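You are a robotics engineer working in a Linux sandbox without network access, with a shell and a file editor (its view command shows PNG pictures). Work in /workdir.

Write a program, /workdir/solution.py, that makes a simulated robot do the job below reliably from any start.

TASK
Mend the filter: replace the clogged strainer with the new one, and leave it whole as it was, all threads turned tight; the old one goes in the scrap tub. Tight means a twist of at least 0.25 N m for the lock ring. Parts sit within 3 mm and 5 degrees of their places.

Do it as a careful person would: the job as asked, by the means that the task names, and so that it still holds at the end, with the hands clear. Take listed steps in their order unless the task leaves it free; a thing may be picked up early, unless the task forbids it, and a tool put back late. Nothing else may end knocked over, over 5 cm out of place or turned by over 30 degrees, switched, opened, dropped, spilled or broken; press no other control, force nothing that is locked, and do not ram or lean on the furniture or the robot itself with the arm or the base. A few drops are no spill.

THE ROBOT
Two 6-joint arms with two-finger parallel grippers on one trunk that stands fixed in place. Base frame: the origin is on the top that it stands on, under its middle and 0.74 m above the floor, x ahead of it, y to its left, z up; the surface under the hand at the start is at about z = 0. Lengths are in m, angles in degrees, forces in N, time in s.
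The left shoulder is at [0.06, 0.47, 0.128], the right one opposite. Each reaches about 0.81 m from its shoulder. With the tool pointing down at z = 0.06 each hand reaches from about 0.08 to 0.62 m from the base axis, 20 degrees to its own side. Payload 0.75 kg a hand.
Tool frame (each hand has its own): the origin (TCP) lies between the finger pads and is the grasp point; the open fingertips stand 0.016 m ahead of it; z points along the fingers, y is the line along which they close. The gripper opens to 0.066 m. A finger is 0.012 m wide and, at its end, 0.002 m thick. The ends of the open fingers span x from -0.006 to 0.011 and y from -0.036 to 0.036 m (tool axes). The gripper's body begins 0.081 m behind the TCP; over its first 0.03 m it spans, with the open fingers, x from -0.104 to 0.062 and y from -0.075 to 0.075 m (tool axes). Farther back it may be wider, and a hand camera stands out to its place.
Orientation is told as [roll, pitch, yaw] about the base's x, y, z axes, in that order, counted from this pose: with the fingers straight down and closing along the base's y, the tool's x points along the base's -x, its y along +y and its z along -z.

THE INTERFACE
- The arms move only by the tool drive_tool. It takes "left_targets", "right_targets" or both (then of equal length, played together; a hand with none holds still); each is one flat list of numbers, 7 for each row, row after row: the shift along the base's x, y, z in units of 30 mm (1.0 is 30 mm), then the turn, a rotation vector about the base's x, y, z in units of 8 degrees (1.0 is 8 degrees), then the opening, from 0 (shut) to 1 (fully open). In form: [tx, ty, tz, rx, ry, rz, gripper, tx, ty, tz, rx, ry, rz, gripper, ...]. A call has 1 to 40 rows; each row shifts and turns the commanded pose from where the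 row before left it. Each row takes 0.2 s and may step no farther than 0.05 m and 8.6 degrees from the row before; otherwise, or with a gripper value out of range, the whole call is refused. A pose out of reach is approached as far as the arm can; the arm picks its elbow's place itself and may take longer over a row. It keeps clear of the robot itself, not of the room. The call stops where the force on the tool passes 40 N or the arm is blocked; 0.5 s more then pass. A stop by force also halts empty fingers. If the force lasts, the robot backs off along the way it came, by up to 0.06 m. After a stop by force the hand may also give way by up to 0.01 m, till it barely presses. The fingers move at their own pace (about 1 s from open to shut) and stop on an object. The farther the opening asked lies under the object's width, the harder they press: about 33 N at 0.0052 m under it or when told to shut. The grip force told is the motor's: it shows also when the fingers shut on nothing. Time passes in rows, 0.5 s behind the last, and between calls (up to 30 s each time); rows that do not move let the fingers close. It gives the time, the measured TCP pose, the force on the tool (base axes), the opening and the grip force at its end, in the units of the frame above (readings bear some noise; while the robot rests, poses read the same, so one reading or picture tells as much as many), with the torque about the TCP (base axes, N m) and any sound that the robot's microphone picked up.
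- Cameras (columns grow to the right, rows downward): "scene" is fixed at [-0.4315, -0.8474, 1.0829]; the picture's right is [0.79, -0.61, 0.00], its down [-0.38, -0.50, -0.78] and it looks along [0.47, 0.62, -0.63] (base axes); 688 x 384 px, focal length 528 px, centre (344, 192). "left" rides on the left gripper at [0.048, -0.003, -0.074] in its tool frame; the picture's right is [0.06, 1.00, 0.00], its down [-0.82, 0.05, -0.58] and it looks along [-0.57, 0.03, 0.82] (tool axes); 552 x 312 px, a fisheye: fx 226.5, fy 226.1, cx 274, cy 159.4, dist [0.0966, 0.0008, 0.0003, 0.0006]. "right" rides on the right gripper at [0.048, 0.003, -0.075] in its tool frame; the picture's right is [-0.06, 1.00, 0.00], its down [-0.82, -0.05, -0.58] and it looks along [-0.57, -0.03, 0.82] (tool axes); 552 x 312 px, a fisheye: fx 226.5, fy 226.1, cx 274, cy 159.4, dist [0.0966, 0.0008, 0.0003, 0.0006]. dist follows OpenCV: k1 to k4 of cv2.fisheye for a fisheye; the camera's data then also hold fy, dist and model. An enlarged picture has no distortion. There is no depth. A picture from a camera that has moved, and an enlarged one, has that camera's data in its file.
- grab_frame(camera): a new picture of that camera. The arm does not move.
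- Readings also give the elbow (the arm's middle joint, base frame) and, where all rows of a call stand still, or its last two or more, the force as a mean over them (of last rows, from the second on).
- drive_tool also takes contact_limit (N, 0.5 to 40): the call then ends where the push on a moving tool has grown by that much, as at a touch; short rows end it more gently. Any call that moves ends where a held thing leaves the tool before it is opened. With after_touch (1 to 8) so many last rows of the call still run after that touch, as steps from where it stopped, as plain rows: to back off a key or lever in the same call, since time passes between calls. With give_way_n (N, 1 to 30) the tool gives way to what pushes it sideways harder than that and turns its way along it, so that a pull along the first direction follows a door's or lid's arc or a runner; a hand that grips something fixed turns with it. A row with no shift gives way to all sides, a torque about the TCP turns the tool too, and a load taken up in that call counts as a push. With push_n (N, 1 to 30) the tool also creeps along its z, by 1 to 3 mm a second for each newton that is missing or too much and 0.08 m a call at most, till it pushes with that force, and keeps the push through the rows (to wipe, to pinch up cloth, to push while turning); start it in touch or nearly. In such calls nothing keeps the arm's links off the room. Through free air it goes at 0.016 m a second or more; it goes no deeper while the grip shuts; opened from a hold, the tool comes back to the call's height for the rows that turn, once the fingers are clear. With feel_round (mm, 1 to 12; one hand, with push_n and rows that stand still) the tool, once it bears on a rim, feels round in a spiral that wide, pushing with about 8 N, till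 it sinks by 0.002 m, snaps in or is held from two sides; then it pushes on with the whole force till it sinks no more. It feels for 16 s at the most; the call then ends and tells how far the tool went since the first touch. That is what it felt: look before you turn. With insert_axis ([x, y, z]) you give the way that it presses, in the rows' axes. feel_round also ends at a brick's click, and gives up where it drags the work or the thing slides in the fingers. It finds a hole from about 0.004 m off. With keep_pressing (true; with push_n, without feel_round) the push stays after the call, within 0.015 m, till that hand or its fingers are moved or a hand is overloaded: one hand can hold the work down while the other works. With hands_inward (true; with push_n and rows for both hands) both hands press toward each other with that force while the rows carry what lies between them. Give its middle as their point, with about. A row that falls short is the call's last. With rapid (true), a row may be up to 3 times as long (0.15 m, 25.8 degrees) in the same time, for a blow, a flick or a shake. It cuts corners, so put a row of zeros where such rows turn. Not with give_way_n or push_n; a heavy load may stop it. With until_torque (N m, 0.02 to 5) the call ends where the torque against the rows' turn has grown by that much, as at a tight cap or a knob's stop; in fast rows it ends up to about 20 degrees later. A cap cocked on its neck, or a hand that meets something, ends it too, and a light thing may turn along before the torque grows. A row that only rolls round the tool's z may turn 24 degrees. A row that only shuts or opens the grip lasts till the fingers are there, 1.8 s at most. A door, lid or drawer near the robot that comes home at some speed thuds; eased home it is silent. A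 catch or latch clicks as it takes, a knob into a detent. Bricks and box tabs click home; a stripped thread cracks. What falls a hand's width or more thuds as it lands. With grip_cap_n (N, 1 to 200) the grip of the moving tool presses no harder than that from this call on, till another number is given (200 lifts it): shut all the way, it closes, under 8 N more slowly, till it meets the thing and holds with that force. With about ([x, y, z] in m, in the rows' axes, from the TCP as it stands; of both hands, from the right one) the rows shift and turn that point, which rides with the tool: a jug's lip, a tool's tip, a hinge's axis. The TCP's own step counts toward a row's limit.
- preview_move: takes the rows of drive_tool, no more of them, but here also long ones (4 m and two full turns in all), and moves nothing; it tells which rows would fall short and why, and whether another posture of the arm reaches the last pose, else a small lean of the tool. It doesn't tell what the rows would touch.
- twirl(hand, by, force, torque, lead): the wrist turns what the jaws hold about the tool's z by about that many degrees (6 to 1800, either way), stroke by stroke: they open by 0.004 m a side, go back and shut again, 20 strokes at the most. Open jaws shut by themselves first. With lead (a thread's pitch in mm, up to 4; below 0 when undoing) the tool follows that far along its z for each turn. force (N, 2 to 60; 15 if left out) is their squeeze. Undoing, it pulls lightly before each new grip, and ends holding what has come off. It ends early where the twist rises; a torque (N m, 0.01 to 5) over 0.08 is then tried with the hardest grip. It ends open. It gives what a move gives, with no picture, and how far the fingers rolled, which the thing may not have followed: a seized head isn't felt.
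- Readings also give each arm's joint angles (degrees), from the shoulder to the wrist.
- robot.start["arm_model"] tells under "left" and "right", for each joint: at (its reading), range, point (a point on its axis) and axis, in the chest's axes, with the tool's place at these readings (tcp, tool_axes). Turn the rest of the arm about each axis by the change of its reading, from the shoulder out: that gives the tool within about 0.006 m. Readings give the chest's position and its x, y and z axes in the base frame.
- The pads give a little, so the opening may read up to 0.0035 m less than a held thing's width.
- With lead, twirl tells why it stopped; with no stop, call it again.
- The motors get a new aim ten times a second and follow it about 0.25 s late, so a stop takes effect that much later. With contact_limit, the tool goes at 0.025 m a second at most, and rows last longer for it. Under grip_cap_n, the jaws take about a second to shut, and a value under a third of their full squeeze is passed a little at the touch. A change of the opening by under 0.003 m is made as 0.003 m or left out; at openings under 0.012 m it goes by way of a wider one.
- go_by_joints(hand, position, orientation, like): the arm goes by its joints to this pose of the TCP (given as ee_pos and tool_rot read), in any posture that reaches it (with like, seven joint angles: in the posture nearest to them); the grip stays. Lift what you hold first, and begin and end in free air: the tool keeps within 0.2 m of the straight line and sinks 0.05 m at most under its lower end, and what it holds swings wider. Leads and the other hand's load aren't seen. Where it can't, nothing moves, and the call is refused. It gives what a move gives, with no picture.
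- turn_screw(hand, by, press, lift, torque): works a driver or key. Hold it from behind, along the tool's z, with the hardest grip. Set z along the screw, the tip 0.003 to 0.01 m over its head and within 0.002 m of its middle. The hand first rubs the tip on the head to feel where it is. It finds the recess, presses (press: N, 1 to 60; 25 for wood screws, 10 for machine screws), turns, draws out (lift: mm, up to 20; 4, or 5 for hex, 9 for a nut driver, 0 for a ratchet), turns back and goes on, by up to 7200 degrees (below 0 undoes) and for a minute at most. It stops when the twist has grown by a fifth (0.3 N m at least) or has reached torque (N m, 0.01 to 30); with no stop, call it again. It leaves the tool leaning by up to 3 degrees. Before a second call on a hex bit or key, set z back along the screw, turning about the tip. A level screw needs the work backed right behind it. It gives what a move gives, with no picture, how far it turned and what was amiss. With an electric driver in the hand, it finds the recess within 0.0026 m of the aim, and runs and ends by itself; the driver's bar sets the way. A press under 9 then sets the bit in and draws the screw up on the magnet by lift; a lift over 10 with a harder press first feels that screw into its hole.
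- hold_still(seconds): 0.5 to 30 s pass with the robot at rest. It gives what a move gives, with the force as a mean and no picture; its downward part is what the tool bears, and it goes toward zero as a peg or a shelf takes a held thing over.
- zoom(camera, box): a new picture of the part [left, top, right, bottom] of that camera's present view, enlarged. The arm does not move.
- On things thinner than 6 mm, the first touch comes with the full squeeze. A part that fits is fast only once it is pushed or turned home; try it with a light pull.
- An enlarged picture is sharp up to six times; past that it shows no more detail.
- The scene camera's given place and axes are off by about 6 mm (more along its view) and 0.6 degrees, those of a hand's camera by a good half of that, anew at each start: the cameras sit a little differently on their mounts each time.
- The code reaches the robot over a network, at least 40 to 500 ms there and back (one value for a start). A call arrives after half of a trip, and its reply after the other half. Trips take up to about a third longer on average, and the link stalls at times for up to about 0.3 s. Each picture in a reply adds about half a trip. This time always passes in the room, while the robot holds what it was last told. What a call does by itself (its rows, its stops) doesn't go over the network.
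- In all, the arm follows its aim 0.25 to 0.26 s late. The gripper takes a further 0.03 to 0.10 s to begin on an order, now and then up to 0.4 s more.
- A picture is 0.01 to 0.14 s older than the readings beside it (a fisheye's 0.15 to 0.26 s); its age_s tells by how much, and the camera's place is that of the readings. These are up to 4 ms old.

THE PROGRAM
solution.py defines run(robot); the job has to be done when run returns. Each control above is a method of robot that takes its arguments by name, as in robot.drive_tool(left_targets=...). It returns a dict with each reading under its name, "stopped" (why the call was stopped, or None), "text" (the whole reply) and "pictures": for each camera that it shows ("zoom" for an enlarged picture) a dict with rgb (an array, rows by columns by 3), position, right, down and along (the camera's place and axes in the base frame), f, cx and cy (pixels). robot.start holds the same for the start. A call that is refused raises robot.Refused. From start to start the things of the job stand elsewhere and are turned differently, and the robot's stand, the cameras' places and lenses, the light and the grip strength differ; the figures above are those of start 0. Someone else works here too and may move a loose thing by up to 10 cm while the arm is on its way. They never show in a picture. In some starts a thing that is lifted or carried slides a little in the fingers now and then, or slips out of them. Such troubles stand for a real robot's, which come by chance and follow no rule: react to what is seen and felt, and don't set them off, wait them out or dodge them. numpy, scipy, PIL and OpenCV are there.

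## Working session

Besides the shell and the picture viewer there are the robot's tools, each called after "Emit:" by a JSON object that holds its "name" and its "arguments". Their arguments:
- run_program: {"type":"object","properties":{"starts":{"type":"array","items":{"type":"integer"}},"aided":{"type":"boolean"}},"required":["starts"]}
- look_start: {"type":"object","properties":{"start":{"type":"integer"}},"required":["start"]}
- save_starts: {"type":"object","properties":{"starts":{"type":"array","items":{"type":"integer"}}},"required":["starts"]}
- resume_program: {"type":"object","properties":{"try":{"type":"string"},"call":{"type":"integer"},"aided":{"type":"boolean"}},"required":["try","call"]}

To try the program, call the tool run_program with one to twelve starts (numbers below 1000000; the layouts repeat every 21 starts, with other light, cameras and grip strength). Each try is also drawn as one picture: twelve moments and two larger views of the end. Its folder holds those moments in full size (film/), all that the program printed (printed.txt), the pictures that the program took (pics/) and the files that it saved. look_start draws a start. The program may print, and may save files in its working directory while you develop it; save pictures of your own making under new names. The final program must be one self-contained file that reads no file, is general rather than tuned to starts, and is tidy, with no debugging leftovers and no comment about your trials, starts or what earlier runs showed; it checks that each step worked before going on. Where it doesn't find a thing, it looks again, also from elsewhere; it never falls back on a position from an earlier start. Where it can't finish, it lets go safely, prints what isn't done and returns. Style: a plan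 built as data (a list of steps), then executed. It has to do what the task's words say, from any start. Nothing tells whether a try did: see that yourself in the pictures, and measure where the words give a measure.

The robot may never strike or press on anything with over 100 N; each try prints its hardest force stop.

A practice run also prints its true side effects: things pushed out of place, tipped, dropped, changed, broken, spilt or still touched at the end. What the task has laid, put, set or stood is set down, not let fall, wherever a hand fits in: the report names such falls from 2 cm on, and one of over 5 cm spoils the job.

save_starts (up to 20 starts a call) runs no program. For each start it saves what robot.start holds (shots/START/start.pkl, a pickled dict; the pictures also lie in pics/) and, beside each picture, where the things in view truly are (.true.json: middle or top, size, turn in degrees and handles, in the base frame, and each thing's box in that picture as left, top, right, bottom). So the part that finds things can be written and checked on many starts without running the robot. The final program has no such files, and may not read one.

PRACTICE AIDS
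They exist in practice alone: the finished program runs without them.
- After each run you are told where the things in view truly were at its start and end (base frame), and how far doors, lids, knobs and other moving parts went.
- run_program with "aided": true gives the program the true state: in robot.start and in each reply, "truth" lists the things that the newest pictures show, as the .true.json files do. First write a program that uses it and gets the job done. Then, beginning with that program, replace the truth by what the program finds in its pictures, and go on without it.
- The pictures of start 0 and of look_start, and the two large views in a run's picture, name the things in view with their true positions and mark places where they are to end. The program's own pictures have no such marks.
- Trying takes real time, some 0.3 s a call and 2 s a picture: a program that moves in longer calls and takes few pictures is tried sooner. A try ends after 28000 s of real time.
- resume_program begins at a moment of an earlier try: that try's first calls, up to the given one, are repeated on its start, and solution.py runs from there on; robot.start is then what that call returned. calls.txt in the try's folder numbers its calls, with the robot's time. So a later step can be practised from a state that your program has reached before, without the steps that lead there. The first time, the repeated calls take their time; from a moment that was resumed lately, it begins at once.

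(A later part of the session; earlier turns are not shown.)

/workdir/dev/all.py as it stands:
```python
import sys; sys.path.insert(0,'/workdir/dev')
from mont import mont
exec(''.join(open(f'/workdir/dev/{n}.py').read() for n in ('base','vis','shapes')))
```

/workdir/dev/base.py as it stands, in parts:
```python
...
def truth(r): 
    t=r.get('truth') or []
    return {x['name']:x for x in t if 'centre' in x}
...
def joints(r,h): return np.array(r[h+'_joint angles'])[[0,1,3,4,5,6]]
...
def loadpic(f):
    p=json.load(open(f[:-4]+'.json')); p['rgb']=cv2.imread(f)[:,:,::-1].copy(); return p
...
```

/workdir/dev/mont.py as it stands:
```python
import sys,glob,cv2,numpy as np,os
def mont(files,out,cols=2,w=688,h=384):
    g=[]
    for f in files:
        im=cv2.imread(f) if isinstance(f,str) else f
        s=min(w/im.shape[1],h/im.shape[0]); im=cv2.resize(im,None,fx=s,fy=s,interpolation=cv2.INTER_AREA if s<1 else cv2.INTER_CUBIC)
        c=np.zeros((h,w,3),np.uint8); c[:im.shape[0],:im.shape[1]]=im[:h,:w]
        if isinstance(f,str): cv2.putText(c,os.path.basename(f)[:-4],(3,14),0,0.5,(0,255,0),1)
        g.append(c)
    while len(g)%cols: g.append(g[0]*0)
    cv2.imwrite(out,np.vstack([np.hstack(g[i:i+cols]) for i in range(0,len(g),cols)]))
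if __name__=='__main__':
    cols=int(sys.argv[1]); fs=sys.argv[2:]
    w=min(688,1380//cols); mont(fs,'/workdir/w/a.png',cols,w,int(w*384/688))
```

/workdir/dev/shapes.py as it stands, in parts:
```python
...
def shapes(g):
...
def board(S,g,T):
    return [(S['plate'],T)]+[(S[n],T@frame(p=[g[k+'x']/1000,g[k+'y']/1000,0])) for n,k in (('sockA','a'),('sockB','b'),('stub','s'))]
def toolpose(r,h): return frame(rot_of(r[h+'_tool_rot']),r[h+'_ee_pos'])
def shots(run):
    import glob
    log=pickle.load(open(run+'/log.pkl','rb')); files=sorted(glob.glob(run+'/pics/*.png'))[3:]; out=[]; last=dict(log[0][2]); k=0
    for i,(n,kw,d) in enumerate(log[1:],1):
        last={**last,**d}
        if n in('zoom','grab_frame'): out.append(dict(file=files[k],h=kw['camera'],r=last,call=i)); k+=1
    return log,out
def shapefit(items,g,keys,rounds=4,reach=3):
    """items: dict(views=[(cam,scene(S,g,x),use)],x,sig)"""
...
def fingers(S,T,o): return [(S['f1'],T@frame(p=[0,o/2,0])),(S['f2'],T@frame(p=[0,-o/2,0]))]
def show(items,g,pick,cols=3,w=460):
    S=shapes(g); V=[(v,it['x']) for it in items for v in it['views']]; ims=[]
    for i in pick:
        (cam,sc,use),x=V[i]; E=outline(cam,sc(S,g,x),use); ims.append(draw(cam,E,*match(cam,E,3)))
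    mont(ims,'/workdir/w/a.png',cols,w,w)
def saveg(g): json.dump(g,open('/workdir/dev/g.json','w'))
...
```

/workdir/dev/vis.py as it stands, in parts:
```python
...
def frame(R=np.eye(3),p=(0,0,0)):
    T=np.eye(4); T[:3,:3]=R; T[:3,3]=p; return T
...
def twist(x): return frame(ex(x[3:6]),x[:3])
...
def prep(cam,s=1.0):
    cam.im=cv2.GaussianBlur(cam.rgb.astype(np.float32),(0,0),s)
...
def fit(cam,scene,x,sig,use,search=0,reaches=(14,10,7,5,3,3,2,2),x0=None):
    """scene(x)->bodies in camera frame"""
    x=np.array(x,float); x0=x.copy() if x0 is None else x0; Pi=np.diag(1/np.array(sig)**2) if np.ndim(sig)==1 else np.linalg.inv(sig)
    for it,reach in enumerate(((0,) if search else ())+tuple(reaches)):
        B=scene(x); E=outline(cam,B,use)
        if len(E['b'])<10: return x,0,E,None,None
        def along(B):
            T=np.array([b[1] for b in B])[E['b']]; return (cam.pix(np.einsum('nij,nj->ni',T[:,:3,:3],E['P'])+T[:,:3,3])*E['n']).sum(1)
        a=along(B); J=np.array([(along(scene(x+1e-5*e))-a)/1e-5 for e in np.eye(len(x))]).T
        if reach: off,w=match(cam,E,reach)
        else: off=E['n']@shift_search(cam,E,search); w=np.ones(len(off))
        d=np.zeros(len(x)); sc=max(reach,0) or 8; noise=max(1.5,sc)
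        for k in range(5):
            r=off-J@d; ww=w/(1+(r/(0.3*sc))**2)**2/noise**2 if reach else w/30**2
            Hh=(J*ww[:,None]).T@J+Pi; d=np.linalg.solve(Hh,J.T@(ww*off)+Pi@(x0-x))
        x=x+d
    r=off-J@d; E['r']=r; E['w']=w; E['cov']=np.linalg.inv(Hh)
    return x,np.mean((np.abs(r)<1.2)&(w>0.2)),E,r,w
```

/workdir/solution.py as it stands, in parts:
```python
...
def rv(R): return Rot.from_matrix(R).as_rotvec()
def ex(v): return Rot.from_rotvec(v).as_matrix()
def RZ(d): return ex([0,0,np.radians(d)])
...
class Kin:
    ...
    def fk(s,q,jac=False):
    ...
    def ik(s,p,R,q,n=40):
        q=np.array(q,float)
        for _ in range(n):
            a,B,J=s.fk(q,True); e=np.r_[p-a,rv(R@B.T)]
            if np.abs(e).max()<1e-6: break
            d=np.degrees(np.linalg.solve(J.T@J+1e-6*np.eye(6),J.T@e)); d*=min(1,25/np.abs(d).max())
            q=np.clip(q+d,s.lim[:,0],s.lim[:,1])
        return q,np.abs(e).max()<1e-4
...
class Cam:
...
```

```bash
cd /workdir; cat >> dev/shapes.py <<'EOF'
MS=[.0023,.0023,.004]+[.005]*3
def mountfit(cam,r,h,S):
    M=inv(frame(cam.R,cam.o))@toolpose(r,h); o=r[h+'_opening']
    x,q,E,r,w=max((fit(cam,lambda x:fingers(S,twist(x)@M,o),[0,0,z,0,0,0],MS,[0,1],search=40,reaches=(14,10,7,4,3,2),x0=np.zeros(6)) for z in (-.007,0,.007)),key=lambda a:a[1])
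    return twist(x)@M,q
EOF
cat > w/t.py <<'EOF'
exec(open('dev/all.py').read())
g=dict(G); g.update(as_x=0,as_z=0,ax=60,ay=60,bx=60,by=-60,sx=-55,sy=55,ar=20,br=17.5,bi=8.5,bc=12,ai=11.5,ac=15); S=shapes(g); items=[]; meta=[]
for st in (4,11,15):
  log,sh=shots(f'runs/005_start{st}'); T=truth(log[0][2]); b=T['service board']; c=T['filter canister']; sr=T['strainer']; M={}
  for s in sh:
    h=s['h']; cam=Cam(loadpic(s['file'])); prep(cam); o=s['r'][h+'_opening']
    if h not in M: M[h],q=mountfit(cam,s['r'],h,S)
    C=toolpose(s['r'],h)@inv(M[h]); F=fingers(S,M[h],o)
    if h=='right':
        W=frame(RZ(b['yaw']+90),[*b['centre'][:2],0]); K=[(S['strainer'],inv(W)@frame(p=[*sr['centre'][:2],0.009]))] if st!=15 else []
        sc=lambda S,g,x,C=C,W=W,F=F,K=K: board(S,g,inv(C)@W@twist(x))+F+[(k,inv(C)@W@twist(x)@t) for k,t in K]; sig=[.02]*3+[.06]*3
        x,q,E,r,w=fit(cam,lambda x:sc(S,g,x),np.zeros(6),sig,[0,1,2,3],search=70,reaches=(20,20,14,10,7,5,3,2))
    else:
        W=frame(RZ(c['yaw']+90),[*c['centre'][:2],0.13]); sig=[.02]*3+[.06,.06,1e-4]
        sc=lambda S,g,x,C=C,W=W,F=F: [(S[k],inv(C)@W@twist(x)@frame(p=[0,0,-.13])) for k in ('can','ring','lid','magnet')]+F
        x,q,E,r,w=max((fit(cam,lambda x:sc(S,g,x),[0,0,0,a,b_,0],sig,[0,1,2,3],search=90,x0=np.zeros(6)) for a,b_ in ((0,0),(.04,.04),(-.04,.04),(.04,-.04),(-.04,-.04))),key=lambda a:a[1])
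    items.append(dict(views=[(cam,sc,[0,1,2,3])],x=x,sig=sig,h=h,st=st,r=s['r'],W=W,C=C,M=M[h]))
R=[i for i in items if i['h']=='right']; L=[i for i in items if i['h']=='left']
for re in (8,4,3,2): shapefit(R,g,['bb','bz','ax','ay','ar','ac','ai','ad','bx','by','br','bc','bi','sx','sy','sr','sh'],3,re)
for re in (4,3,2): shapefit(L,g,['fb','fz','cr','sz','rr','r0','r1','lr','kr','k0','k1','kt'],3,re)
saveg(g); pickle.dump([{k:v for k,v in i.items() if k!='views'} for i in items],open('w/obs.pkl','wb'))
show(items,g,[2,4,12,23,25,67,44,110],4,345)
EOF
time python3 w/t.py
```

```text
q [0.35 0.67] {'bb': 6.09, 'bz': 12.16, 'ax': 57.27, 'ay': 57.93, 'ar': 20.71, 'ac': 14.26, 'ai': 12.69, 'ad': 3.39, 'bx': 57.74, 'by': -59.8, 'br': 16.42, 'bc': 11.0, 'bi': 8.29, 'sx': -55.87, 'sy': 53.69, 'sr': 13.02, 'sh': 16.9}
q [0.38 0.76] {'bb': 6.28, 'bz': 12.57, 'ax': 57.3, 'ay': 58.29, 'ar': 20.82, 'ac': 15.04, 'ai': 12.78, 'ad': 3.3, 'bx': 57.8, 'by': -59.85, 'br': 16.42, 'bc': 11.27, 'bi': 8.3, 'sx': -56.21, 'sy': 53.71, 'sr': 13.1, 'sh': 16.3}
q [0.43 0.77] {'bb': 6.32, 'bz': 12.64, 'ax': 57.32, 'ay': 58.48, 'ar': 20.86, 'ac': 15.33, 'ai': 12.81, 'ad': 3.27, 'bx': 57.79, 'by': -59.89, 'br': 16.42, 'bc': 11.31, 'bi': 8.3, 'sx': -56.47, 'sy': 53.9, 'sr': 13.18, 'sh': 15.48}
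q [0.44 0.77] {'bb': 6.41, 'bz': 12.82, 'ax': 57.35, 'ay': 58.72, 'ar': 20.92, 'ac': 15.41, 'ai': 12.85, 'ad': 3.19, 'bx': 57.77, 'by': -59.91, 'br': 16.43, 'bc': 11.34, 'bi': 8.31, 'sx': -56.69, 'sy': 54.1, 'sr': 13.24, 'sh': 15.01}
q [0.38 0.74] {'fb': 36.39, 'fz': 3.14, 'cr': 29.25, 'sz': 100.1, 'rr': 30.17, 'r0': 100.57, 'r1': 122.13, 'lr': 22.34, 'kr': 21.96, 'k0': 155.3, 'k1': 167.5, 'kt': 18.46}
q [0.37 0.74] {'fb': 36.51, 'fz': 2.42, 'cr': 29.61, 'sz': 99.81, 'rr': 30.2, 'r0': 100.15, 'r1': 121.84, 'lr': 22.38, 'kr': 21.88, 'k0': 155.28, 'k1': 167.67, 'kt': 18.4}
q [0.39 0.75] {'fb': 36.58, 'fz': 2.07, 'cr': 29.8, 'sz': 99.7, 'rr': 30.19, 'r0': 99.95, 'r1': 121.68, 'lr': 22.39, 'kr': 21.83, 'k0': 155.34, 'k1': 167.75, 'kt': 18.35}
real	1m33.099s
user	1m31.637s
sys	0m1.368s
```

View /workdir/w/a.png

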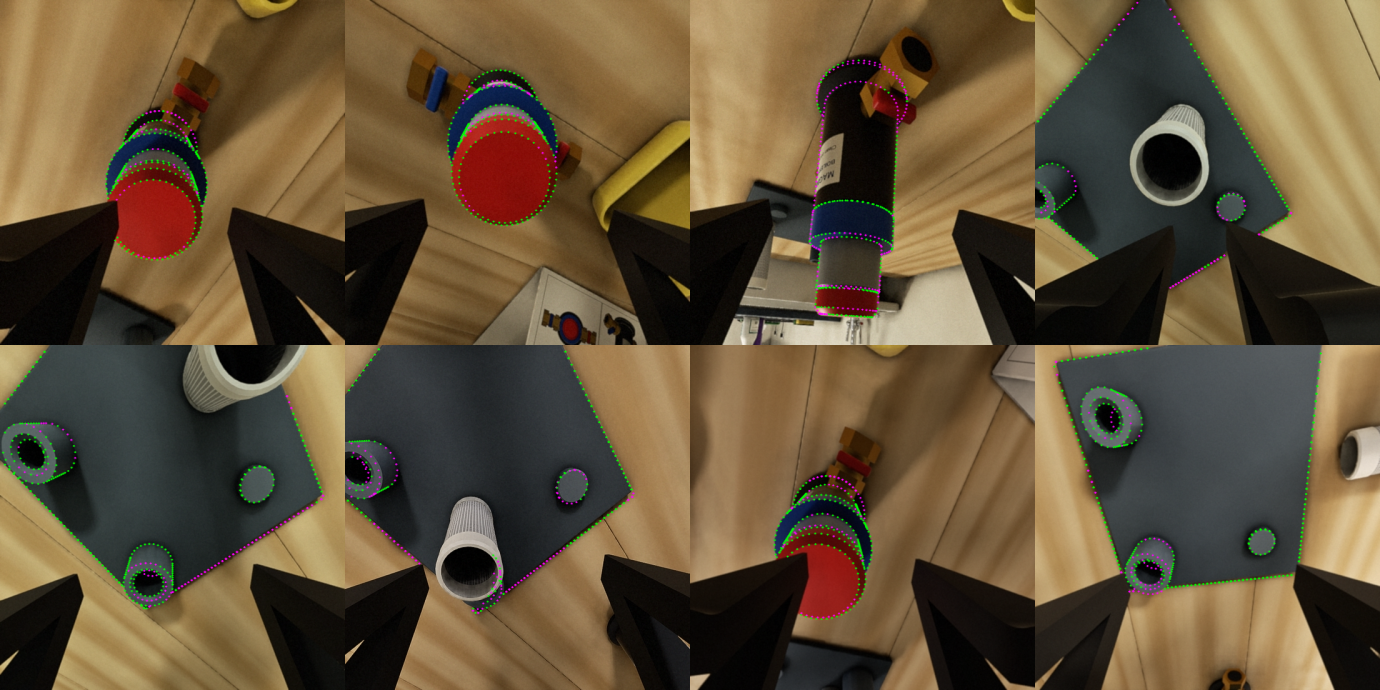

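```bash
cd /workdir; python3 - <<'EOF'
s=open('w/t.py').read()
s=s.replace("g.update(as_x=0,as_z=0,ax=60,ay=60,bx=60,by=-60,sx=-55,sy=55,ar=20,br=17.5,bi=8.5,bc=12,ai=11.5,ac=15)","g.update(bb=1,bz=9,sh=18,fb=36,fz=4,cr=28.7,sz=101,rr=29.7,r0=101.8,r1=122.7,lr=21.8,kr=21.5,k0=155.2,k1=168,kt=18)")
s=s.replace("['bb','bz','ax'","['ax'").replace("(8,4,3,2): shapefit(R","(4,2): shapefit(R")
s=s.replace("for re in (4,3,2): shapefit(L,g,['fb','fz','cr','sz','rr','r0','r1','lr','kr','k0','k1','kt'],3,re)","""Z=[]
for n in ('002','003','015','016','021'):
    cam=Cam(loadpic(f'runs/004_start16/pics/{n}_zoom.png')); prep(cam); C=frame(cam.R,cam.o); sig=[.02]*3+[.06,.06,1e-4]
    sc=lambda S,g,x,C=C: [(S[k],inv(C)@frame(p=[0.223,0.004,0.13])@twist(x)@frame(p=[0,0,-.13])) for k in ('can','ring','lid','magnet')]
    x,q,E,r,w=max((fit(cam,lambda x:sc(S,g,x),[0,0,0,a,b_,0],sig,[0,1,2,3],search=110,x0=np.zeros(6)) for a,b_ in ((0,0),(.04,.04),(-.04,.04),(.04,-.04),(-.04,-.04))),key=lambda a:a[1])
    Z.append(dict(views=[(cam,sc,[0,1,2,3])],x=x,sig=sig))
for re in (4,2): shapefit(Z*1,g,['fz','cr','sz','rr','r1','lr','kr','k0','k1','kt','l1','ri'],4,re)
for re in (4,2): shapefit(L+Z,g,['fz','cr','sz','rr','r1','lr','kr','k0','k1','kt'],3,re)""").replace("show(items,g,[2,4,12,23,25,67,44,110],4,345)","")
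open('w/t.py','w').write(s)
EOF
python3 w/t.py
cat > w/t2.py <<'EOF'
exec(open('dev/all.py').read())
O=pickle.load(open('w/obs.pkl','rb'))
for st in (4,11,15):
    log=pickle.load(open(f'runs/005_start{st}/log.pkl','rb')); K=Kin(log[0][2],'right'); print(st)
    for o in [o for o in O if o['st']==st and o['h']=='right'][:(21 if st==15 else 13)]:
        W=o['W']; Tt=W@inv(twist(o['x']))@inv(W)@o['C']@o['M']; Tr=toolpose(o['r'],'right'); q=joints(o['r'],'right')
        q0,_=K.ik(Tr[:3,3],Tr[:3,:3],q); q1,_=K.ik(Tt[:3,3],Tt[:3,:3],q)
        print(q0.round(0),'dq',(q1-q0).round(2),'dp',((Tt-Tr)[:3,3]*1000).round(1),np.degrees(rv(Tt[:3,:3]@Tr[:3,:3].T)).round(1))
EOF
python3 w/t2.py
```

```text
q [0.38 0.73] {'ax': 57.36, 'ay': 58.92, 'ar': 20.8, 'ac': 15.46, 'ai': 12.72, 'ad': 3.4, 'bx': 58.2, 'by': -59.83, 'br': 16.49, 'bc': 11.33, 'bi': 8.34, 'sx': -56.51, 'sy': 53.28, 'sr': 13.14, 'sh': 18.75}
q [0.4  0.73] {'ax': 57.19, 'ay': 58.43, 'ar': 20.74, 'ac': 15.51, 'ai': 12.61, 'ad': 3.24, 'bx': 57.79, 'by': -60.01, 'br': 16.45, 'bc': 11.31, 'bi': 8.3, 'sx': -56.49, 'sy': 52.92, 'sr': 13.17, 'sh': 19.23}
q [0.7  0.72] {'fz': 5.87, 'cr': 28.72, 'sz': 101.34, 'rr': 29.61, 'r1': 122.82, 'lr': 21.78, 'kr': 21.28, 'k0': 155.34, 'k1': 168.01, 'kt': 17.88, 'l1': 155.15, 'ri': 21.86}
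q [0.68 0.74] {'fz': 5.92, 'cr': 28.73, 'sz': 101.33, 'rr': 29.63, 'r1': 122.81, 'lr': 21.81, 'kr': 21.32, 'k0': 155.31, 'k1': 168.03, 'kt': 17.9, 'l1': 155.16, 'ri': 21.9}
q [0.41 0.73] {'fz': 5.6, 'cr': 28.91, 'sz': 101.36, 'rr': 29.6, 'r1': 122.83, 'lr': 21.86, 'kr': 21.36, 'k0': 155.47, 'k1': 167.82, 'kt': 17.99}
q [0.42 0.74] {'fz': 5.64, 'cr': 29.01, 'sz': 101.42, 'rr': 29.56, 'r1': 122.83, 'lr': 21.87, 'kr': 21.33, 'k0': 155.65, 'k1': 167.92, 'kt': 17.93}
4
[ 53. -17.  98.   0.  99.  -1.] dq [ 3.25 -2.59  2.75 -1.03 -2.14  5.1 ] dp [-13.    1.2  -2.5] [ 1.1 -2.  -2. ]
[ 53. -18. 113.   0.  84.  -0.] dq [ 0.94 -0.64  0.99  0.24 -1.07  3.16] dp [-4.8  2.2 -2.2] [ 0.7 -0.2 -2.3]
[ 63. -16. 116.   0.  80.  10.] dq [ 2.49 -0.73  1.37 -1.   -1.43  5.02] dp [-8.1  2.1 -3.6] [ 0.4 -1.2 -2.3]
[ 42. -16. 117.   0.  80. -11.] dq [ 1.66 -2.41  1.92 -0.35 -1.58  4.16] dp [-8.2  1.2  1.2] [ 1.2 -1.7 -2.4]
[ 53.  -6. 107.  -0.  80.  -1.] dq [ 0.53 -0.45  0.87  0.46 -0.87  2.71] dp [-4.4  1.7 -1.9] [ 0.6  0.1 -2.3]
[ 53. -11. 108.   0.  84. -45.] dq [ 0.6  -0.5   0.88  0.49 -0.9   2.72] dp [-4.5  2.  -2. ] [ 0.7  0.1 -2.2]
[ 52. -11. 108.   1.  84. -91.] dq [ 0.35 -0.4   0.83  0.72 -0.87  2.42] dp [-3.9  1.9 -2.2] [ 0.7  0.3 -2.2]
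[ 52. -11. 108.   0.  83.  -0.] dq [ 0.79 -0.48  0.91  0.3  -0.94  2.95] dp [-4.7  2.2 -2.3] [ 0.6 -0.1 -2.2]
[ 53. -11. 108.  -0.  84.  45.] dq [ 0.75 -0.55  0.97  0.28 -0.99  2.89] dp [-4.6  1.9 -2.2] [ 0.6 -0.1 -2.2]
[ 53. -12. 108.  -1.  84.  91.] dq [ 0.27 -0.51  0.91  0.69 -0.9   2.32] dp [-3.8  1.3 -2.1] [ 0.8  0.2 -2.1]
[ 53. -12. 108.  -0.  83.   0.] dq [ 0.84 -0.6   1.02  0.26 -1.04  2.99] dp [-5.   2.  -2.2] [ 0.6 -0.2 -2.2]
[ 53. -34. 123.   0.  75.   0.] dq [ 3.69 -2.34  2.19 -1.85 -1.73  6.18] dp [-10.1   1.   -2.3] [ 1.5 -1.3 -2.2]
[ 53. -50. 137.  -0.  67.  -0.] dq [ 6.38 -1.73  1.67 -4.05 -1.13  9.41] dp [-8.7  2.6 -3.2] [ 1.3 -0.8 -2.2]
11
[ 55. -20.  99.   1. 101.  -1.] dq [-1.33 -1.9   1.61  4.79  0.05  0.6 ] dp [-14.2  -1.4   0.7] [ 2.9  3.7 -1. ]
[ 55. -22. 116.   1.  86.  -1.] dq [-0.83 -2.87  2.08  4.48 -0.28  1.18] dp [-16.1  -1.8   1.9] [ 3.4  3.1 -2.3]
[ 67. -21. 119.   1.  82.  10.] dq [ 1.73 -2.24  2.    2.77 -0.64  4.1 ] dp [-18.9  -1.6  -0.6] [ 1.7  2.3 -2.7]
[ 44. -21. 119.   1.  82. -13.] dq [-2.14 -2.95  1.9   5.24 -0.07  0.  ] dp [-13.6  -0.1   3.7] [ 4.6  2.7 -2.9]
[ 55. -11. 110.   1.  81.  -1.] dq [ 0.96 -2.14  1.75  3.18 -0.28  2.98] dp [-18.1   1.6   2.4] [ 2.2  2.3 -2.6]
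[ 55. -15. 110.   1.  86. -46.] dq [-2.16 -1.36  0.98  5.33  0.72 -0.13] dp [-11.3  -1.3   2.6] [ 2.8  4.5 -2.4]
[ 56. -15. 110.   0.  87. -90.] dq [ 2.65  2.35 -5.17  1.65  5.62  3.27] dp [-13.4  12.9  16.1] [-1.6  2.8 -0.6]
[ 56. -16. 111.   1.  86.  -2.] dq [-1.13 -2.26  1.74  4.61 -0.    0.81] dp [-14.3  -1.7   2.6] [ 3.   3.5 -2.3]
[ 56. -17. 112.   1.  85.  44.] dq [-1.03 -1.37  1.18  4.39  0.31  0.94] dp [-12.7  -0.1   1. ] [ 2.4  3.7 -2.3]
[ 57. -17. 112.  -1.  85.  90.] dq [-0.47 -1.85  2.01  3.74 -0.47  1.48] dp [-13.8  -1.3  -1.6] [ 2.3  3.  -2.3]
[ 56. -16. 112.   1.  85.  -1.] dq [-0.93 -2.34  1.76  4.51 -0.08  1.09] dp [-14.8  -1.4   2.6] [ 3.   3.4 -2.4]
[ 55. -38. 124.   2.  79.  -2.] dq [-0.35 -3.51  2.34  4.21 -0.38  1.64] dp [-17.5  -1.9  -0.4] [ 3.9  2.9 -1.6]
[ 54. -55. 137.   2.  73.  -3.] dq [-3.93 -4.03  2.52  6.52 -0.16 -2.54] dp [-14.3  -1.5  -2.8] [ 4.8  3.  -0.7]
15
[ 44.  -7.  87.   2. 101.  -1.] dq [ 2.86 -1.99  2.71 -1.58 -2.85 -0.98] dp [-9.2  5.5 -3.1] [ 0.4 -2.6  3.5]
[ 44.  -7. 102.   1.  86.  -1.] dq [ 1.77 -1.12  1.55 -0.99 -2.11 -1.84] dp [-4.9  4.3 -1.8] [ 0.5 -1.9  3.7]
[ 53.  -7. 105.   2.  81.   8.] dq [ 3.78 -0.35  1.43 -2.83 -2.64  1.55] dp [-8.   8.9 -5.4] [-0.3 -3.2  2.7]
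[ 35.  -6. 105.   1.  82. -10.] dq [ 1.65 -1.54  1.87 -0.93 -2.32 -1.89] dp [-4.9  3.9 -1.1] [ 0.4 -2.2  3.6]
[44.  4. 93.  1. 83. -1.] dq [ 1.43 -0.93  1.55 -0.83 -2.04 -2.21] dp [-4.9  4.4 -1.9] [ 0.4 -1.6  3.7]
[ 44.  -0.  95.   1.  87. -46.] dq [ 1.61 -1.11  1.69 -0.88 -2.14 -2.03] dp [-5.3  4.3 -2.1] [ 0.5 -1.7  3.7]
[ 44.  -0.  95.   1.  88. -90.] dq [ 1.23 -0.78  1.27 -0.49 -1.76 -2.54] dp [-4.   4.1 -2. ] [ 0.6 -1.2  3.8]
[44. -1. 96.  1. 86. -2.] dq [ 1.55 -0.78  1.3  -0.86 -1.88 -2.13] dp [-4.4  4.8 -2.1] [ 0.4 -1.6  3.7]
[45. -1. 96.  0. 85. 44.] dq [ 1.7  -1.02  1.66 -1.06 -2.18 -1.99] dp [-5.   4.5 -2.4] [ 0.3 -1.8  3.8]
[45. -2. 97. -1. 85. 90.] dq [ 1.51 -0.98  1.52 -0.88 -1.99 -2.07] dp [-4.6  4.1 -1.9] [ 0.4 -1.6  3.7]
[44. -2. 97.  1. 86. -1.] dq [ 1.59 -0.96  1.52 -0.89 -2.03 -2.11] dp [-4.8  4.4 -2.1] [ 0.4 -1.7  3.7]
[ 44. -23. 114.   2.  74.  -1.] dq [ 3.94 -2.6   3.02 -2.97 -3.3   1.02] dp [-9.9  4.  -2.6] [ 0.2 -3.9  3. ]
[ 42. -37. 130.   3.  63.  -4.] dq [ 1.02 -2.04  1.64 -0.31 -1.95 -2.58] dp [-4.   0.8  0.6] [ 0.6 -2.8  3.3]
[ 43.   3.  66.   2. 112.  -1.] dq [ 2.   -1.12  2.31 -1.14 -2.47 -2.  ] dp [-5.5  6.6 -4.5] [ 0.2 -1.7  3.6]
[44. -1. 97.  2. 85. -1.] dq [ 1.61 -0.83  1.37 -0.91 -1.97 -1.99] dp [-4.5  4.9 -2.1] [ 0.4 -1.7  3.7]
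[44. -1. 96.  2. 86. -2.] dq [ 1.54 -0.89  1.42 -0.86 -1.96 -2.1 ] dp [-4.5  4.5 -2. ] [ 0.4 -1.7  3.7]
[44. -2. 96.  2. 86. -1.] dq [ 1.6  -0.88  1.45 -0.93 -2.02 -2.07] dp [-4.6  4.6 -2.3] [ 0.4 -1.7  3.7]
[44. -1. 96.  2. 86. -1.] dq [ 1.58 -0.78  1.33 -0.92 -1.88 -2.05] dp [-4.5  4.7 -2.2] [ 0.3 -1.6  3.7]
[44. -2. 97.  2. 86. -2.] dq [ 1.7  -0.95  1.5  -1.   -2.03 -1.89] dp [-4.9  4.7 -2.1] [ 0.4 -1.8  3.6]
[44. -2. 96.  2. 86. -1.] dq [ 1.57 -0.87  1.41 -0.86 -1.92 -2.07] dp [-4.7  4.6 -2.1] [ 0.4 -1.6  3.7]
[44. -1. 97.  2. 85. -1.] dq [ 1.61 -0.95  1.51 -0.93 -2.07 -2.  ] dp [-4.6  4.5 -2.2] [ 0.4 -1.8  3.7]
```

```bash
cd /workdir
cat > w/t2.py <<'EOF'
exec(open('dev/all.py').read())
from scipy.optimize import least_squares
def grav(K,q):
    R=np.eye(3); t=np.zeros(3); A=[]; P=[]; E=Rot.from_rotvec(K.ax*np.radians(q-K.at)[:,None]).as_matrix()
    for i in range(6): A.append(R@K.ax[i]); P.append(R@K.pt[i]+t); t=t+R@(K.pt[i]-E[i]@K.pt[i]); R=R@E[i]
    p=R@K.p+t; A=np.array(A); P=np.array(P)
    M=[(1,0.8,(P[1]+P[2])/2),(2,0.8,(P[2]+P[4])/2),(5,1.1,(P[4]+p)/2)]
    return np.array([sum(m*np.cross(c-P[j],[0,0,-9.81])@A[j] for k,m,c in M if k>=j) for j in range(6)])
for run in ('003_start5','005_start4','005_start11','005_start15'):
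  log=pickle.load(open(f'runs/{run}/log.pkl','rb'))
  for h in ('left','right'):
    K=Kin(log[0][2],h); T=toolpose(log[0][2],h); cp,cR=T[:3,3].copy(),T[:3,:3]; D=[]; qprev=joints(log[0][2],h)
    for n,kw,d in log[1:]:
        if n=='drive_tool' and h+'_targets' in kw:
            for r in np.reshape(kw[h+'_targets'],(-1,7)): cp=cp+r[:3]*.03; cR=ex(np.radians(r[3:6]*8))@cR
            q=joints(d,h); Tr=toolpose(d,h); _,_,J=K.fk(q,True)
            if abs(q[4])<25: continue
            D.append((J,np.r_[cp-Tr[:3,3],rv(cR@Tr[:3,:3].T)],grav(K,q),J.T@np.r_[d.get(h+'_mean force',d[h+'_force']),d[h+'_ft_torque']]))
    if len(D)<10: continue
    def res(x): return np.concatenate([np.degrees(np.linalg.solve(J,e+x[:6]))+x[6:12]*g+x[12:18]*t for J,e,g,t in D]+[x[6:12]*.1])
    s=least_squares(res,np.zeros(18)); x=s.x; r=s.fun[:-6].reshape(-1,6); t=np.array([d[3] for d in D])
    print(run,h,'off',(x[:3]*1000).round(1),np.degrees(x[3:6]).round(1),'\n  sag deg/Nm',x[6:12].round(3),'compl deg/Nm',x[12:18].round(2),'\n  rms',r.std(0).round(2),'tau90',np.percentile(abs(t),85,axis=0).round(2))
    e=np.array([np.degrees(np.linalg.solve(J,e+x[:6]))+x[6:12]*g for J,e,g,t in D]); print('  play',((np.percentile(e,90,axis=0)-np.percentile(e,10,axis=0))/2).round(2))
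EOF
python3 w/t2.py
```

```text
003_start5 left off [-2.8  2.6 -1.2] [0.2 0.3 0.3] 
  sag deg/Nm [ 0.     0.167 -0.127 -0.115  0.791  0.001] compl deg/Nm [ 0.23 -0.46  0.35 -0.04 -0.09  4.79] 
  rms [0.25 0.42 0.14 0.04 0.08 0.13] tau90 [0.37 0.78 1.61 0.17 1.11 0.06]
  play [0.35 0.64 0.59 0.05 0.14 0.31]
005_start4 left off [ 0. -0.  4.] [-0.7 -0.3 -0. ] 
  sag deg/Nm [-0.     0.12   0.095 -5.228 -0.084 -0.011] compl deg/Nm [ 0.55 -0.59  0.29  0.91  0.12  5.97] 
  rms [0.22 0.52 0.5  0.37 0.51 0.23] tau90 [0.18 0.5  1.42 0.11 0.88 0.05]
  play [0.28 0.68 0.77 0.24 0.35 0.39]
005_start4 right off [-0.7 -1.3  1.5] [ 0.3 -0.2 -0.1] 
  sag deg/Nm [ 0.     0.108  0.045 -2.784 -0.543 -0.   ] compl deg/Nm [ 0.4  -0.42  0.44  1.2  -0.07  2.3 ] 
  rms [0.28 0.34 0.24 0.26 0.29 0.34] tau90 [0.14 0.3  1.08 0.11 0.58 0.07]
  play [0.37 0.45 0.61 0.18 0.29 0.48]
005_start11 left off [ 0.6 -1.6  4. ] [-0.6  0.4 -0. ] 
  sag deg/Nm [-0.     0.09   0.152 -4.401  0.267  0.001] compl deg/Nm [ 0.82 -0.73  0.38  0.77 -0.    3.73] 
  rms [0.23 0.51 0.44 0.34 0.42 0.29] tau90 [0.17 0.62 1.55 0.11 1.09 0.06]
  play [0.28 0.73 0.88 0.22 0.38 0.39]
005_start11 right off [ 0.  -2.3 11.4] [ 0.9  0.6 -0. ] 
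  sag deg/Nm [ 0.     0.138  0.112 -6.865  0.51  -0.008] compl deg/Nm [ 0.71 -0.29  0.42  0.98  0.22  2.08] 
  rms [0.43 0.43 0.36 0.39 0.5  0.48] tau90 [0.17 0.31 1.08 0.14 0.56 0.06]
  play [0.43 0.44 0.62 0.37 0.32 0.45]
005_start15 left off [ 0.8 -1.8  3.1] [-0.7 -0.1  0. ] 
  sag deg/Nm [ 0.     0.067  0.182 -4.748  0.126  0.001] compl deg/Nm [ 0.08 -0.31  0.22  0.96  0.12  3.79] 
  rms [0.26 0.51 0.36 0.33 0.38 0.25] tau90 [0.16 0.36 1.28 0.1  0.87 0.05]
  play [0.28 0.62 0.48 0.28 0.29 0.36]
005_start15 right off [-0.5 -2.8 10.7] [1.1 0.5 0.1] 
  sag deg/Nm [ 0.     0.146  0.063 -8.823 -0.665 -0.006] compl deg/Nm [ 0.12 -0.27  0.21  1.66  0.13  2.54] 
  rms [0.41 0.53 0.6  0.42 0.71 0.55] tau90 [0.14 0.38 1.24 0.12 0.74 0.07]
  play [0.4  0.59 0.63 0.3  0.41 0.55]
```

```bash
cd /workdir; python3 - <<'EOF'
s=open('w/t2.py').read()
i=s.index("for run in")
s=s[:i]+'''for run in ('003_start5','005_start4','005_start11','005_start15'):
  log=pickle.load(open(f'runs/{run}/log.pkl','rb'))
  for h in ('left','right'):
    K=Kin(log[0][2],h); T=toolpose(log[0][2],h); cp,cR=T[:3,3].copy(),T[:3,:3]; D=[]; qc=joints(log[0][2],h)
    for n,kw,d in log[1:]:
        if n=='drive_tool' and h+'_targets' in kw:
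            for r in np.reshape(kw[h+'_targets'],(-1,7)):
                cp=cp+r[:3]*.03; cR=ex(np.radians(r[3:6]*8))@cR; qc,ok=K.ik(cp,cR,qc); J=K.fk(qc,True)[2]
                D.append([qc,np.degrees(np.linalg.inv(J))@np.block([[np.eye(3),np.zeros((3,3))],[np.zeros((3,3)),cR]]),grav(K,qc),None,None])
            Tr=toolpose(d,h); q,_=K.ik(Tr[:3,3],Tr[:3,:3],joints(d,h))
            if abs(q[4])>25: D[-1][3]=q; D[-1][4]=d
    if sum(d[3] is not None for d in D)<10: continue
    def res(x,full=False):
        q=joints(log[0][2],h); out=[]; S=[]
        for qc,Ji,g,qr,d in D:
            c=qc+Ji@x[:6]+np.r_[0,x[6],x[7],x[8],x[9],0]*g; q=np.clip(q,c-x[10:16],c+x[10:16])
            if qr is not None: out.append(qr-q); S.append((c-qr,d))
        return S if full else np.concatenate(out+[x[6:10]*.05])
    s=least_squares(res,np.r_[np.zeros(6),.1,.1,.1,.1,[.3]*6]); x=s.x; r=s.fun[:-4].reshape(-1,6)
    print(run,h,'off',(x[:3]*1000).round(1),np.degrees(x[3:6]).round(1),'sag',x[6:10].round(3),'play',x[10:].round(2),'rms',r.std(0).round(2))
    if run=='003_start5':
        S=res(x,True); X=np.array([a for a,d in S]); W=np.array([np.r_[d[h+'_force'],d[h+'_ft_torque']] for a,d in S]); print(np.linalg.lstsq(np.c_[X,np.ones(len(X))],W,rcond=None)[0].round(2))
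'''
open('w/t2.py','w').write(s)
EOF
python3 w/t2.py
```

```text
003_start5 left off [-0.3  0.4  3.3] [-0.1 -0.6 -0.3] sag [ 0.126  0.093 -0.     0.231] play [0.34 0.62 0.5  1.28 0.1  0.33] rms [0.05 0.07 0.1  0.07 0.05 0.05]
[[ 0.23 -2.01  0.39  0.13  0.07 -0.01]
 [-1.09  1.94  0.42  0.01 -0.   -0.  ]
 [ 3.76 -7.22  5.05  0.04  0.03  0.01]
 [-1.35  0.63 -2.36  0.27 -0.07 -0.08]
 [ 2.85 -8.29  3.58 -0.1  -0.04  0.01]
 [ 0.07  3.21 -0.99 -0.12 -0.06 -0.13]
 [-0.1  -0.14 -0.85  0.05 -0.01 -0.02]]
005_start4 left off [-1.2  1.   6.5] [ 0.1 -1.2  0.1] sag [ 0.176  0.069 -0.055 -0.159] play [ 0.3   0.61  0.45 -0.08  0.12  0.28] rms [0.2  0.14 0.2  0.11 0.16 0.28]
005_start4 right off [-0.2 -0.6  3.9] [-0.1 -0.9  0.1] sag [ 0.161  0.129 -0.223 -0.066] play [0.21 0.36 0.48 0.17 0.02 0.28] rms [0.17 0.13 0.19 0.11 0.17 0.2 ]
005_start11 left off [ 0.7 -0.4  7.1] [ 0.4 -1.   0. ] sag [0.148 0.139 0.    0.149] play [0.23 0.65 0.53 3.94 0.12 0.38] rms [0.14 0.15 0.25 0.38 0.21 0.25]
005_start11 right off [-1.3 -1.9 11.1] [-1.4 -0.5  0. ] sag [0.158 0.098 0.422 0.446] play [0.23 0.33 0.47 0.06 0.1  0.25] rms [0.19 0.14 0.15 0.09 0.14 0.21]
005_start15 left off [-0.  -1.   5.4] [ 0.3 -1.  -0.1] sag [0.131 0.167 0.    0.03 ] play [ 0.21  0.55  0.31 -0.01  0.07  0.27] rms [0.14 0.13 0.17 0.1  0.17 0.16]
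005_start15 right off [-1.2 -1.8 12.4] [-1.6 -0.8  0. ] sag [ 0.184  0.087 -0.408 -0.01 ] play [0.23 0.39 0.29 0.07 0.01 0.35] rms [0.2  0.17 0.33 0.1  0.21 0.24]
```

```bash
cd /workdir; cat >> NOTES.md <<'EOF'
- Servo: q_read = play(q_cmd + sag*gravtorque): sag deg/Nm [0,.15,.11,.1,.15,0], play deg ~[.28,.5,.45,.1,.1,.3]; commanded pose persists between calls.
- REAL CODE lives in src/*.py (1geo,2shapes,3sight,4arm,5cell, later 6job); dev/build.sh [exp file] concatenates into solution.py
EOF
mkdir -p src; cat > src/1geo.py <<'EOF'
"""Replace the strainer of a magnetic filter with two arms and their hand cameras.

Poses are 4 x 4 matrices in the base frame, in metres and radians; outlines of parts are in mm.
"""
import cv2
import numpy as np
from scipy.spatial import ConvexHull
from scipy.spatial.transform import Rotation

MM = 0.001
DEG = np.pi / 180
UP = np.array([0.0, 0.0, 1.0])
TOOL_DOWN = np.diag([-1.0, 1.0, -1.0, 1.0])


class Trouble(Exception):
    """A step did not work."""


# ------------------------------------------------------------------------------------ geometry

def frame(place=(0, 0, 0), turn=(0, 0, 0)):
    """The pose at a place, turned by a rotation vector."""
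    pose = np.eye(4)
    pose[:3, :3] = cv2.Rodrigues(np.array(turn, float))[0]
    pose[:3, 3] = place
    return pose


def inverse(pose):
    back = np.eye(4)
    back[:3, :3] = pose[:3, :3].T
    back[:3, 3] = -pose[:3, :3].T @ pose[:3, 3]
    return back


def carry(pose, points):
    return np.asarray(points, float) @ pose[:3, :3].T + pose[:3, 3]


def gap(start, end):
    """The shift and the rotation vector, in base axes, that lead from one pose to another."""
    turn = Rotation.from_matrix(end[:3, :3] @ start[:3, :3].T).as_rotvec()
    return np.r_[end[:3, 3] - start[:3, 3], turn]


def moved(pose, shift=(0, 0, 0), turn=(0, 0, 0), about=None):
    """The pose turned about a point (its own origin by default) and shifted, in base axes."""
    about = pose[:3, 3] if about is None else np.asarray(about)
    return frame(about + shift, turn) @ frame(-about) @ pose


def unit(vector):
    return vector / (np.linalg.norm(vector, axis=-1, keepdims=True) + 1e-12)


def swing(start, end):
    """The smallest rotation vector that turns one direction into another."""
    normal = np.cross(start, end)
    return unit(normal) * np.arctan2(np.linalg.norm(normal), np.dot(start, end))


def heading(vector):
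    return np.arctan2(vector[1], vector[0])


def level(angle):
    return np.array([np.cos(angle), np.sin(angle), 0.0])


def tool_pose(place, facing, lean=0.0):
    """Fingers down, the camera looking towards `facing`, the fingertips leaning that way."""
    return frame(place, UP * facing) @ frame(turn=(0, -lean, 0)) @ TOOL_DOWN


class Belief:
    """A joint Gaussian estimate of named groups of unknowns, each kept in units of its spread."""

    def __init__(self):
        self.mean, self.cov = np.zeros(0), np.zeros((0, 0))
        self.slots, self.spread = {}, {}

    def reset(self, name, spread):
        if name not in self.slots:
            self.slots[name] = np.arange(len(spread)) + len(self.mean)
            self.mean = np.pad(self.mean, (0, len(spread)))
            self.cov = np.pad(self.cov, (0, len(spread)))
        self.spread[name] = np.array(spread, float)
        self.fade(name, 0.0)

    def fade(self, name, keep):
        """Keep only a share of what is known about a group."""
        slots = self.slots[name]
        self.mean[slots] *= keep
        self.cov[slots] *= keep
        self.cov[:, slots] *= keep
        self.cov[slots, slots] += 1 - keep ** 2

    def value(self, name, mean=None):
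        return (self.mean if mean is None else mean)[self.slots[name]] * self.spread[name]

    def offset(self, name, mean=None):
        value = self.value(name, mean)
        return frame(value[:3], value[3:])

    def free(self, names):
        return np.concatenate([self.slots[n][self.spread[n] > 0] for n in dict.fromkeys(names)])

    def condition(self, slots, mean, cov):
        """Take over a new estimate of some unknowns and pass it on to the others."""
        old = self.cov[np.ix_(slots, slots)]
        gain = np.linalg.solve(old, self.cov[slots]).T
        self.mean = self.mean + gain @ (mean - self.mean[slots])
        self.cov = self.cov - gain @ (old - cov) @ gain.T
        self.cov = (self.cov + self.cov.T) / 2

EOF
cat > src/2shapes.py <<'EOF'

# -------------------------------------------------------------------------------------- shapes

PAINTS = {
    "wood": (185, 150, 95), "red": (190, 25, 22), "blue": (15, 50, 135), "grey": (135, 135, 135),
    "black": (25, 23, 21), "white": (215, 210, 200), "mesh": (170, 168, 162), "bore": (90, 88, 82),
    "slate": (60, 70, 78), "hole": (12, 14, 16), "dirt": (90, 65, 35),
}
PAINT_NAMES = list(PAINTS)
PAINT_COLOURS = np.array(list(PAINTS.values()), float)


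class Lathe:
    """A solid of revolution about z, from rows of radius, height and the paint from there on."""

    def __init__(self, *rows):
        self.corners = np.array([row[:2] for row in rows], float) * MM
        paints = [rows[0][2]]
        for row in rows[1:-1]:
            paints.append(row[2] if len(row) > 2 else paints[-1])
        self.paints = np.array([PAINT_NAMES.index(paint) for paint in paints])
        self.start, self.end = self.corners[:-1], self.corners[1:]
        run = self.end - self.start
        self.flat = np.abs(run[:, 1]) < 1e-7
        self.slope = np.where(self.flat, 0, run[:, 0] / np.where(self.flat, 1, run[:, 1]))
        self.waist = self.start[:, 0] - self.slope * self.start[:, 1]
        self.low, self.high = np.minimum(self.start, self.end), np.maximum(self.start, self.end)
        radius, heights = self.corners[:, 0].max(), self.corners[:, 1]
        self.box = np.array([(x, y, z) for x in (-radius, radius) for y in (-radius, radius)
                             for z in (heights.min(), heights.max())])

    def hit(self, eye, rays):
        """The distance to the first face along each ray, and that face."""
        rise, girth = rays[:, 2:], self.waist + self.slope * eye[2]
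        a = (rays[:, :2] ** 2).sum(1)[:, None] - (self.slope * rise) ** 2
        b = (rays[:, :2] @ eye[:2])[:, None] - self.slope * rise * girth
        with np.errstate(all="ignore"):
            root = np.sqrt(b * b - a * (eye[:2] @ eye[:2] - girth ** 2))
            wall = np.stack([(-b - root) / a, (-b + root) / a])
            z = eye[2] + wall * rise
            inside = (z >= self.low[:, 1]) & (z <= self.high[:, 1]) & (wall > 0)
            wall = np.where(inside, wall, np.inf).min(0)
            disc = (self.start[:, 1] - eye[2]) / rise
            r = np.hypot(eye[0] + disc * rays[:, :1], eye[1] + disc * rays[:, 1:2])
            inside = (r >= self.low[:, 0]) & (r <= self.high[:, 0]) & (disc > 0)
        far = np.where(self.flat, np.where(inside, disc, np.inf), wall)
        return far.min(1), far.argmin(1)

    def edges(self, eye, spacing):
        """Points on its rims and on its contour as seen from the eye, with their tangents."""
        points, tangents = [], []
        for r, z in self.corners[self.corners[:, 0] > 0]:
            a = np.linspace(0, 2 * np.pi, max(16, int(2 * np.pi * r / spacing)), endpoint=False)
            points.append(np.c_[r * np.cos(a), r * np.sin(a), np.full(len(a), z)])
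            tangents.append(np.c_[-np.sin(a), np.cos(a), np.zeros(len(a))])
        for i in np.flatnonzero(~self.flat):
            cosine = (self.waist[i] + self.slope[i] * eye[2]) / max(np.hypot(*eye[:2]), 1e-9)
            count = int(np.linalg.norm(self.end[i] - self.start[i]) / spacing)
            if abs(cosine) < 1 and count:
                line = np.linspace(self.start[i], self.end[i], 2 * count + 1)[1::2]
                for a in heading(eye) + np.array([1, -1]) * np.arccos(cosine):
                    points.append(line[:, :1] * level(a) + line[:, 1:] * UP)
                    tangents.append(np.tile(self.slope[i] * level(a) + UP, (count, 1)))
        return np.vstack(points), unit(np.vstack(tangents))


class Block:
    """A convex solid, from its corners and the pairs of corners whose edges show."""

    def __init__(self, corners, lines, paint):
        self.box, self.lines = np.array(corners, float) * MM, lines
        planes = ConvexHull(self.box).equations
        self.planes = planes[np.unique(planes.round(5), axis=0, return_index=True)[1]]
        self.paints = np.full(len(self.planes), PAINT_NAMES.index(paint))

    def hit(self, eye, rays):
        facing = rays @ self.planes[:, :3].T
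        with np.errstate(all="ignore"):
            far = -(self.planes[:, :3] @ eye + self.planes[:, 3]) / facing
        entry = np.where(facing < 0, far, -np.inf)
        first, last = entry.max(1), np.where(facing > 0, far, np.inf).min(1)
        return np.where((first < last) & (first > 0), first, np.inf), entry.argmax(1)

    def edges(self, eye, spacing):
        points, tangents = [np.zeros((0, 3))], [np.zeros((0, 3))]
        for i, j in self.lines:
            count = max(1, int(np.linalg.norm(self.box[j] - self.box[i]) / spacing))
            points.append(np.linspace(self.box[i], self.box[j], 2 * count + 1)[1::2])
            tangents.append(np.tile(self.box[j] - self.box[i], (count, 1)))
        return np.vstack(points), unit(np.vstack(tangents))


def finger_shapes(side):
    """One finger in tool axes, its inner face at y = 0: the tip, and the root behind it."""
    tip = [(7.8, 1.8, 16.5), (7.8, 0, 16.5), (-2.05, 0, 16.5), (-2.05, 1.8, 16.5)]
    middle = [(15.85, 20.4, -25), (12, 4, -25), (-16.95, 4, -25), (-16.95, 20.4, -25)]
    root = [(24, 34, -55), (24, 7, -55), (-28, 7, -55), (-28, 34, -55)]
    return [Block([(x, side * y, z) for x, y, z in corners], lines, "black") for corners, lines
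            in ((tip + middle, [(0, 1), (1, 2), (2, 6), (0, 4)]), (middle + root, []))]


FINGERS = {side: finger_shapes(side) for side in (1, -1)}
EOF
cat > src/2zparts.py <<'EOF'
CANISTER = Lathe((36, 0, "black"), (36, 5.8), (28.8, 11), (28.8, 101.3), (25, 101.3), (25, 116),
                 (20, 116, "hole"), (20, 12), (0, 12))
RING = Lathe((26, 0, "blue"), (29.6, 0), (29.6, 21), (22.2, 21), (22.2, 17))
LID = Lathe((25, 0, "grey"), (25, 3), (21.8, 3), (21.8, 38), (20.8, 39), (8, 39))
MAGNET = Lathe((0, 0, "grey"), (6, 0), (6, 105.3, "red"), (21.3, 105.3), (21.3, 118), (17.9, 122), (0, 122))
STRAINER = Lathe((15.5, 0, "white"), (18.5, 0), (18.5, 13, "mesh"), (18.5, 104, "white"), (18.5, 119), (17.5, 120), (15.5, 120, "bore"), (15.5, 0))
SQUARE = [(1, 1), (-1, 1), (-1, -1), (1, -1)]
PLATE = Block([(100 * x, 100 * y, z) for z in (0, 8.5) for x, y in SQUARE],
              [(k + i, k + (i + 1) % 4) for k in (0, 4) for i in range(4)], "slate")
WIDE_SOCKET = Lathe((20.7, 9, "slate"), (20.7, 54), (15.5, 54), (12.6, 50.8, "hole"), (12.6, 9))
NARROW_SOCKET = Lathe((16.45, 9, "slate"), (16.45, 54), (11.3, 54), (8.3, 50.8, "hole"), (8.3, 9))
STUB = Lathe((13.15, 9, "slate"), (13.15, 19), (0, 19))
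EOF
cat > src/3sight.py <<'EOF'


# --------------------------------------------------------------------------------------- sight

class Thing:
    """Solids with an uncertain pose, on the table or riding on another thing or a hand."""

    def __init__(self, belief, name, *solids):
        self.belief, self.name, self.solids = belief, name, solids
        self.parent, self.base = None, None

    def put(self, pose, spread, parent=None):
        """Expect it at this pose of the parent's frame; spread is sideways, upward and tilt."""
        sideways, upward, tilt, *spin = spread
        self.parent, self.base = parent, pose
        self.belief.reset(self.name, [sideways, sideways, upward, tilt, tilt, sum(spin)])

    def hand_over(self, parent, spread):
        """Leave it where it is, but let it ride on another parent."""
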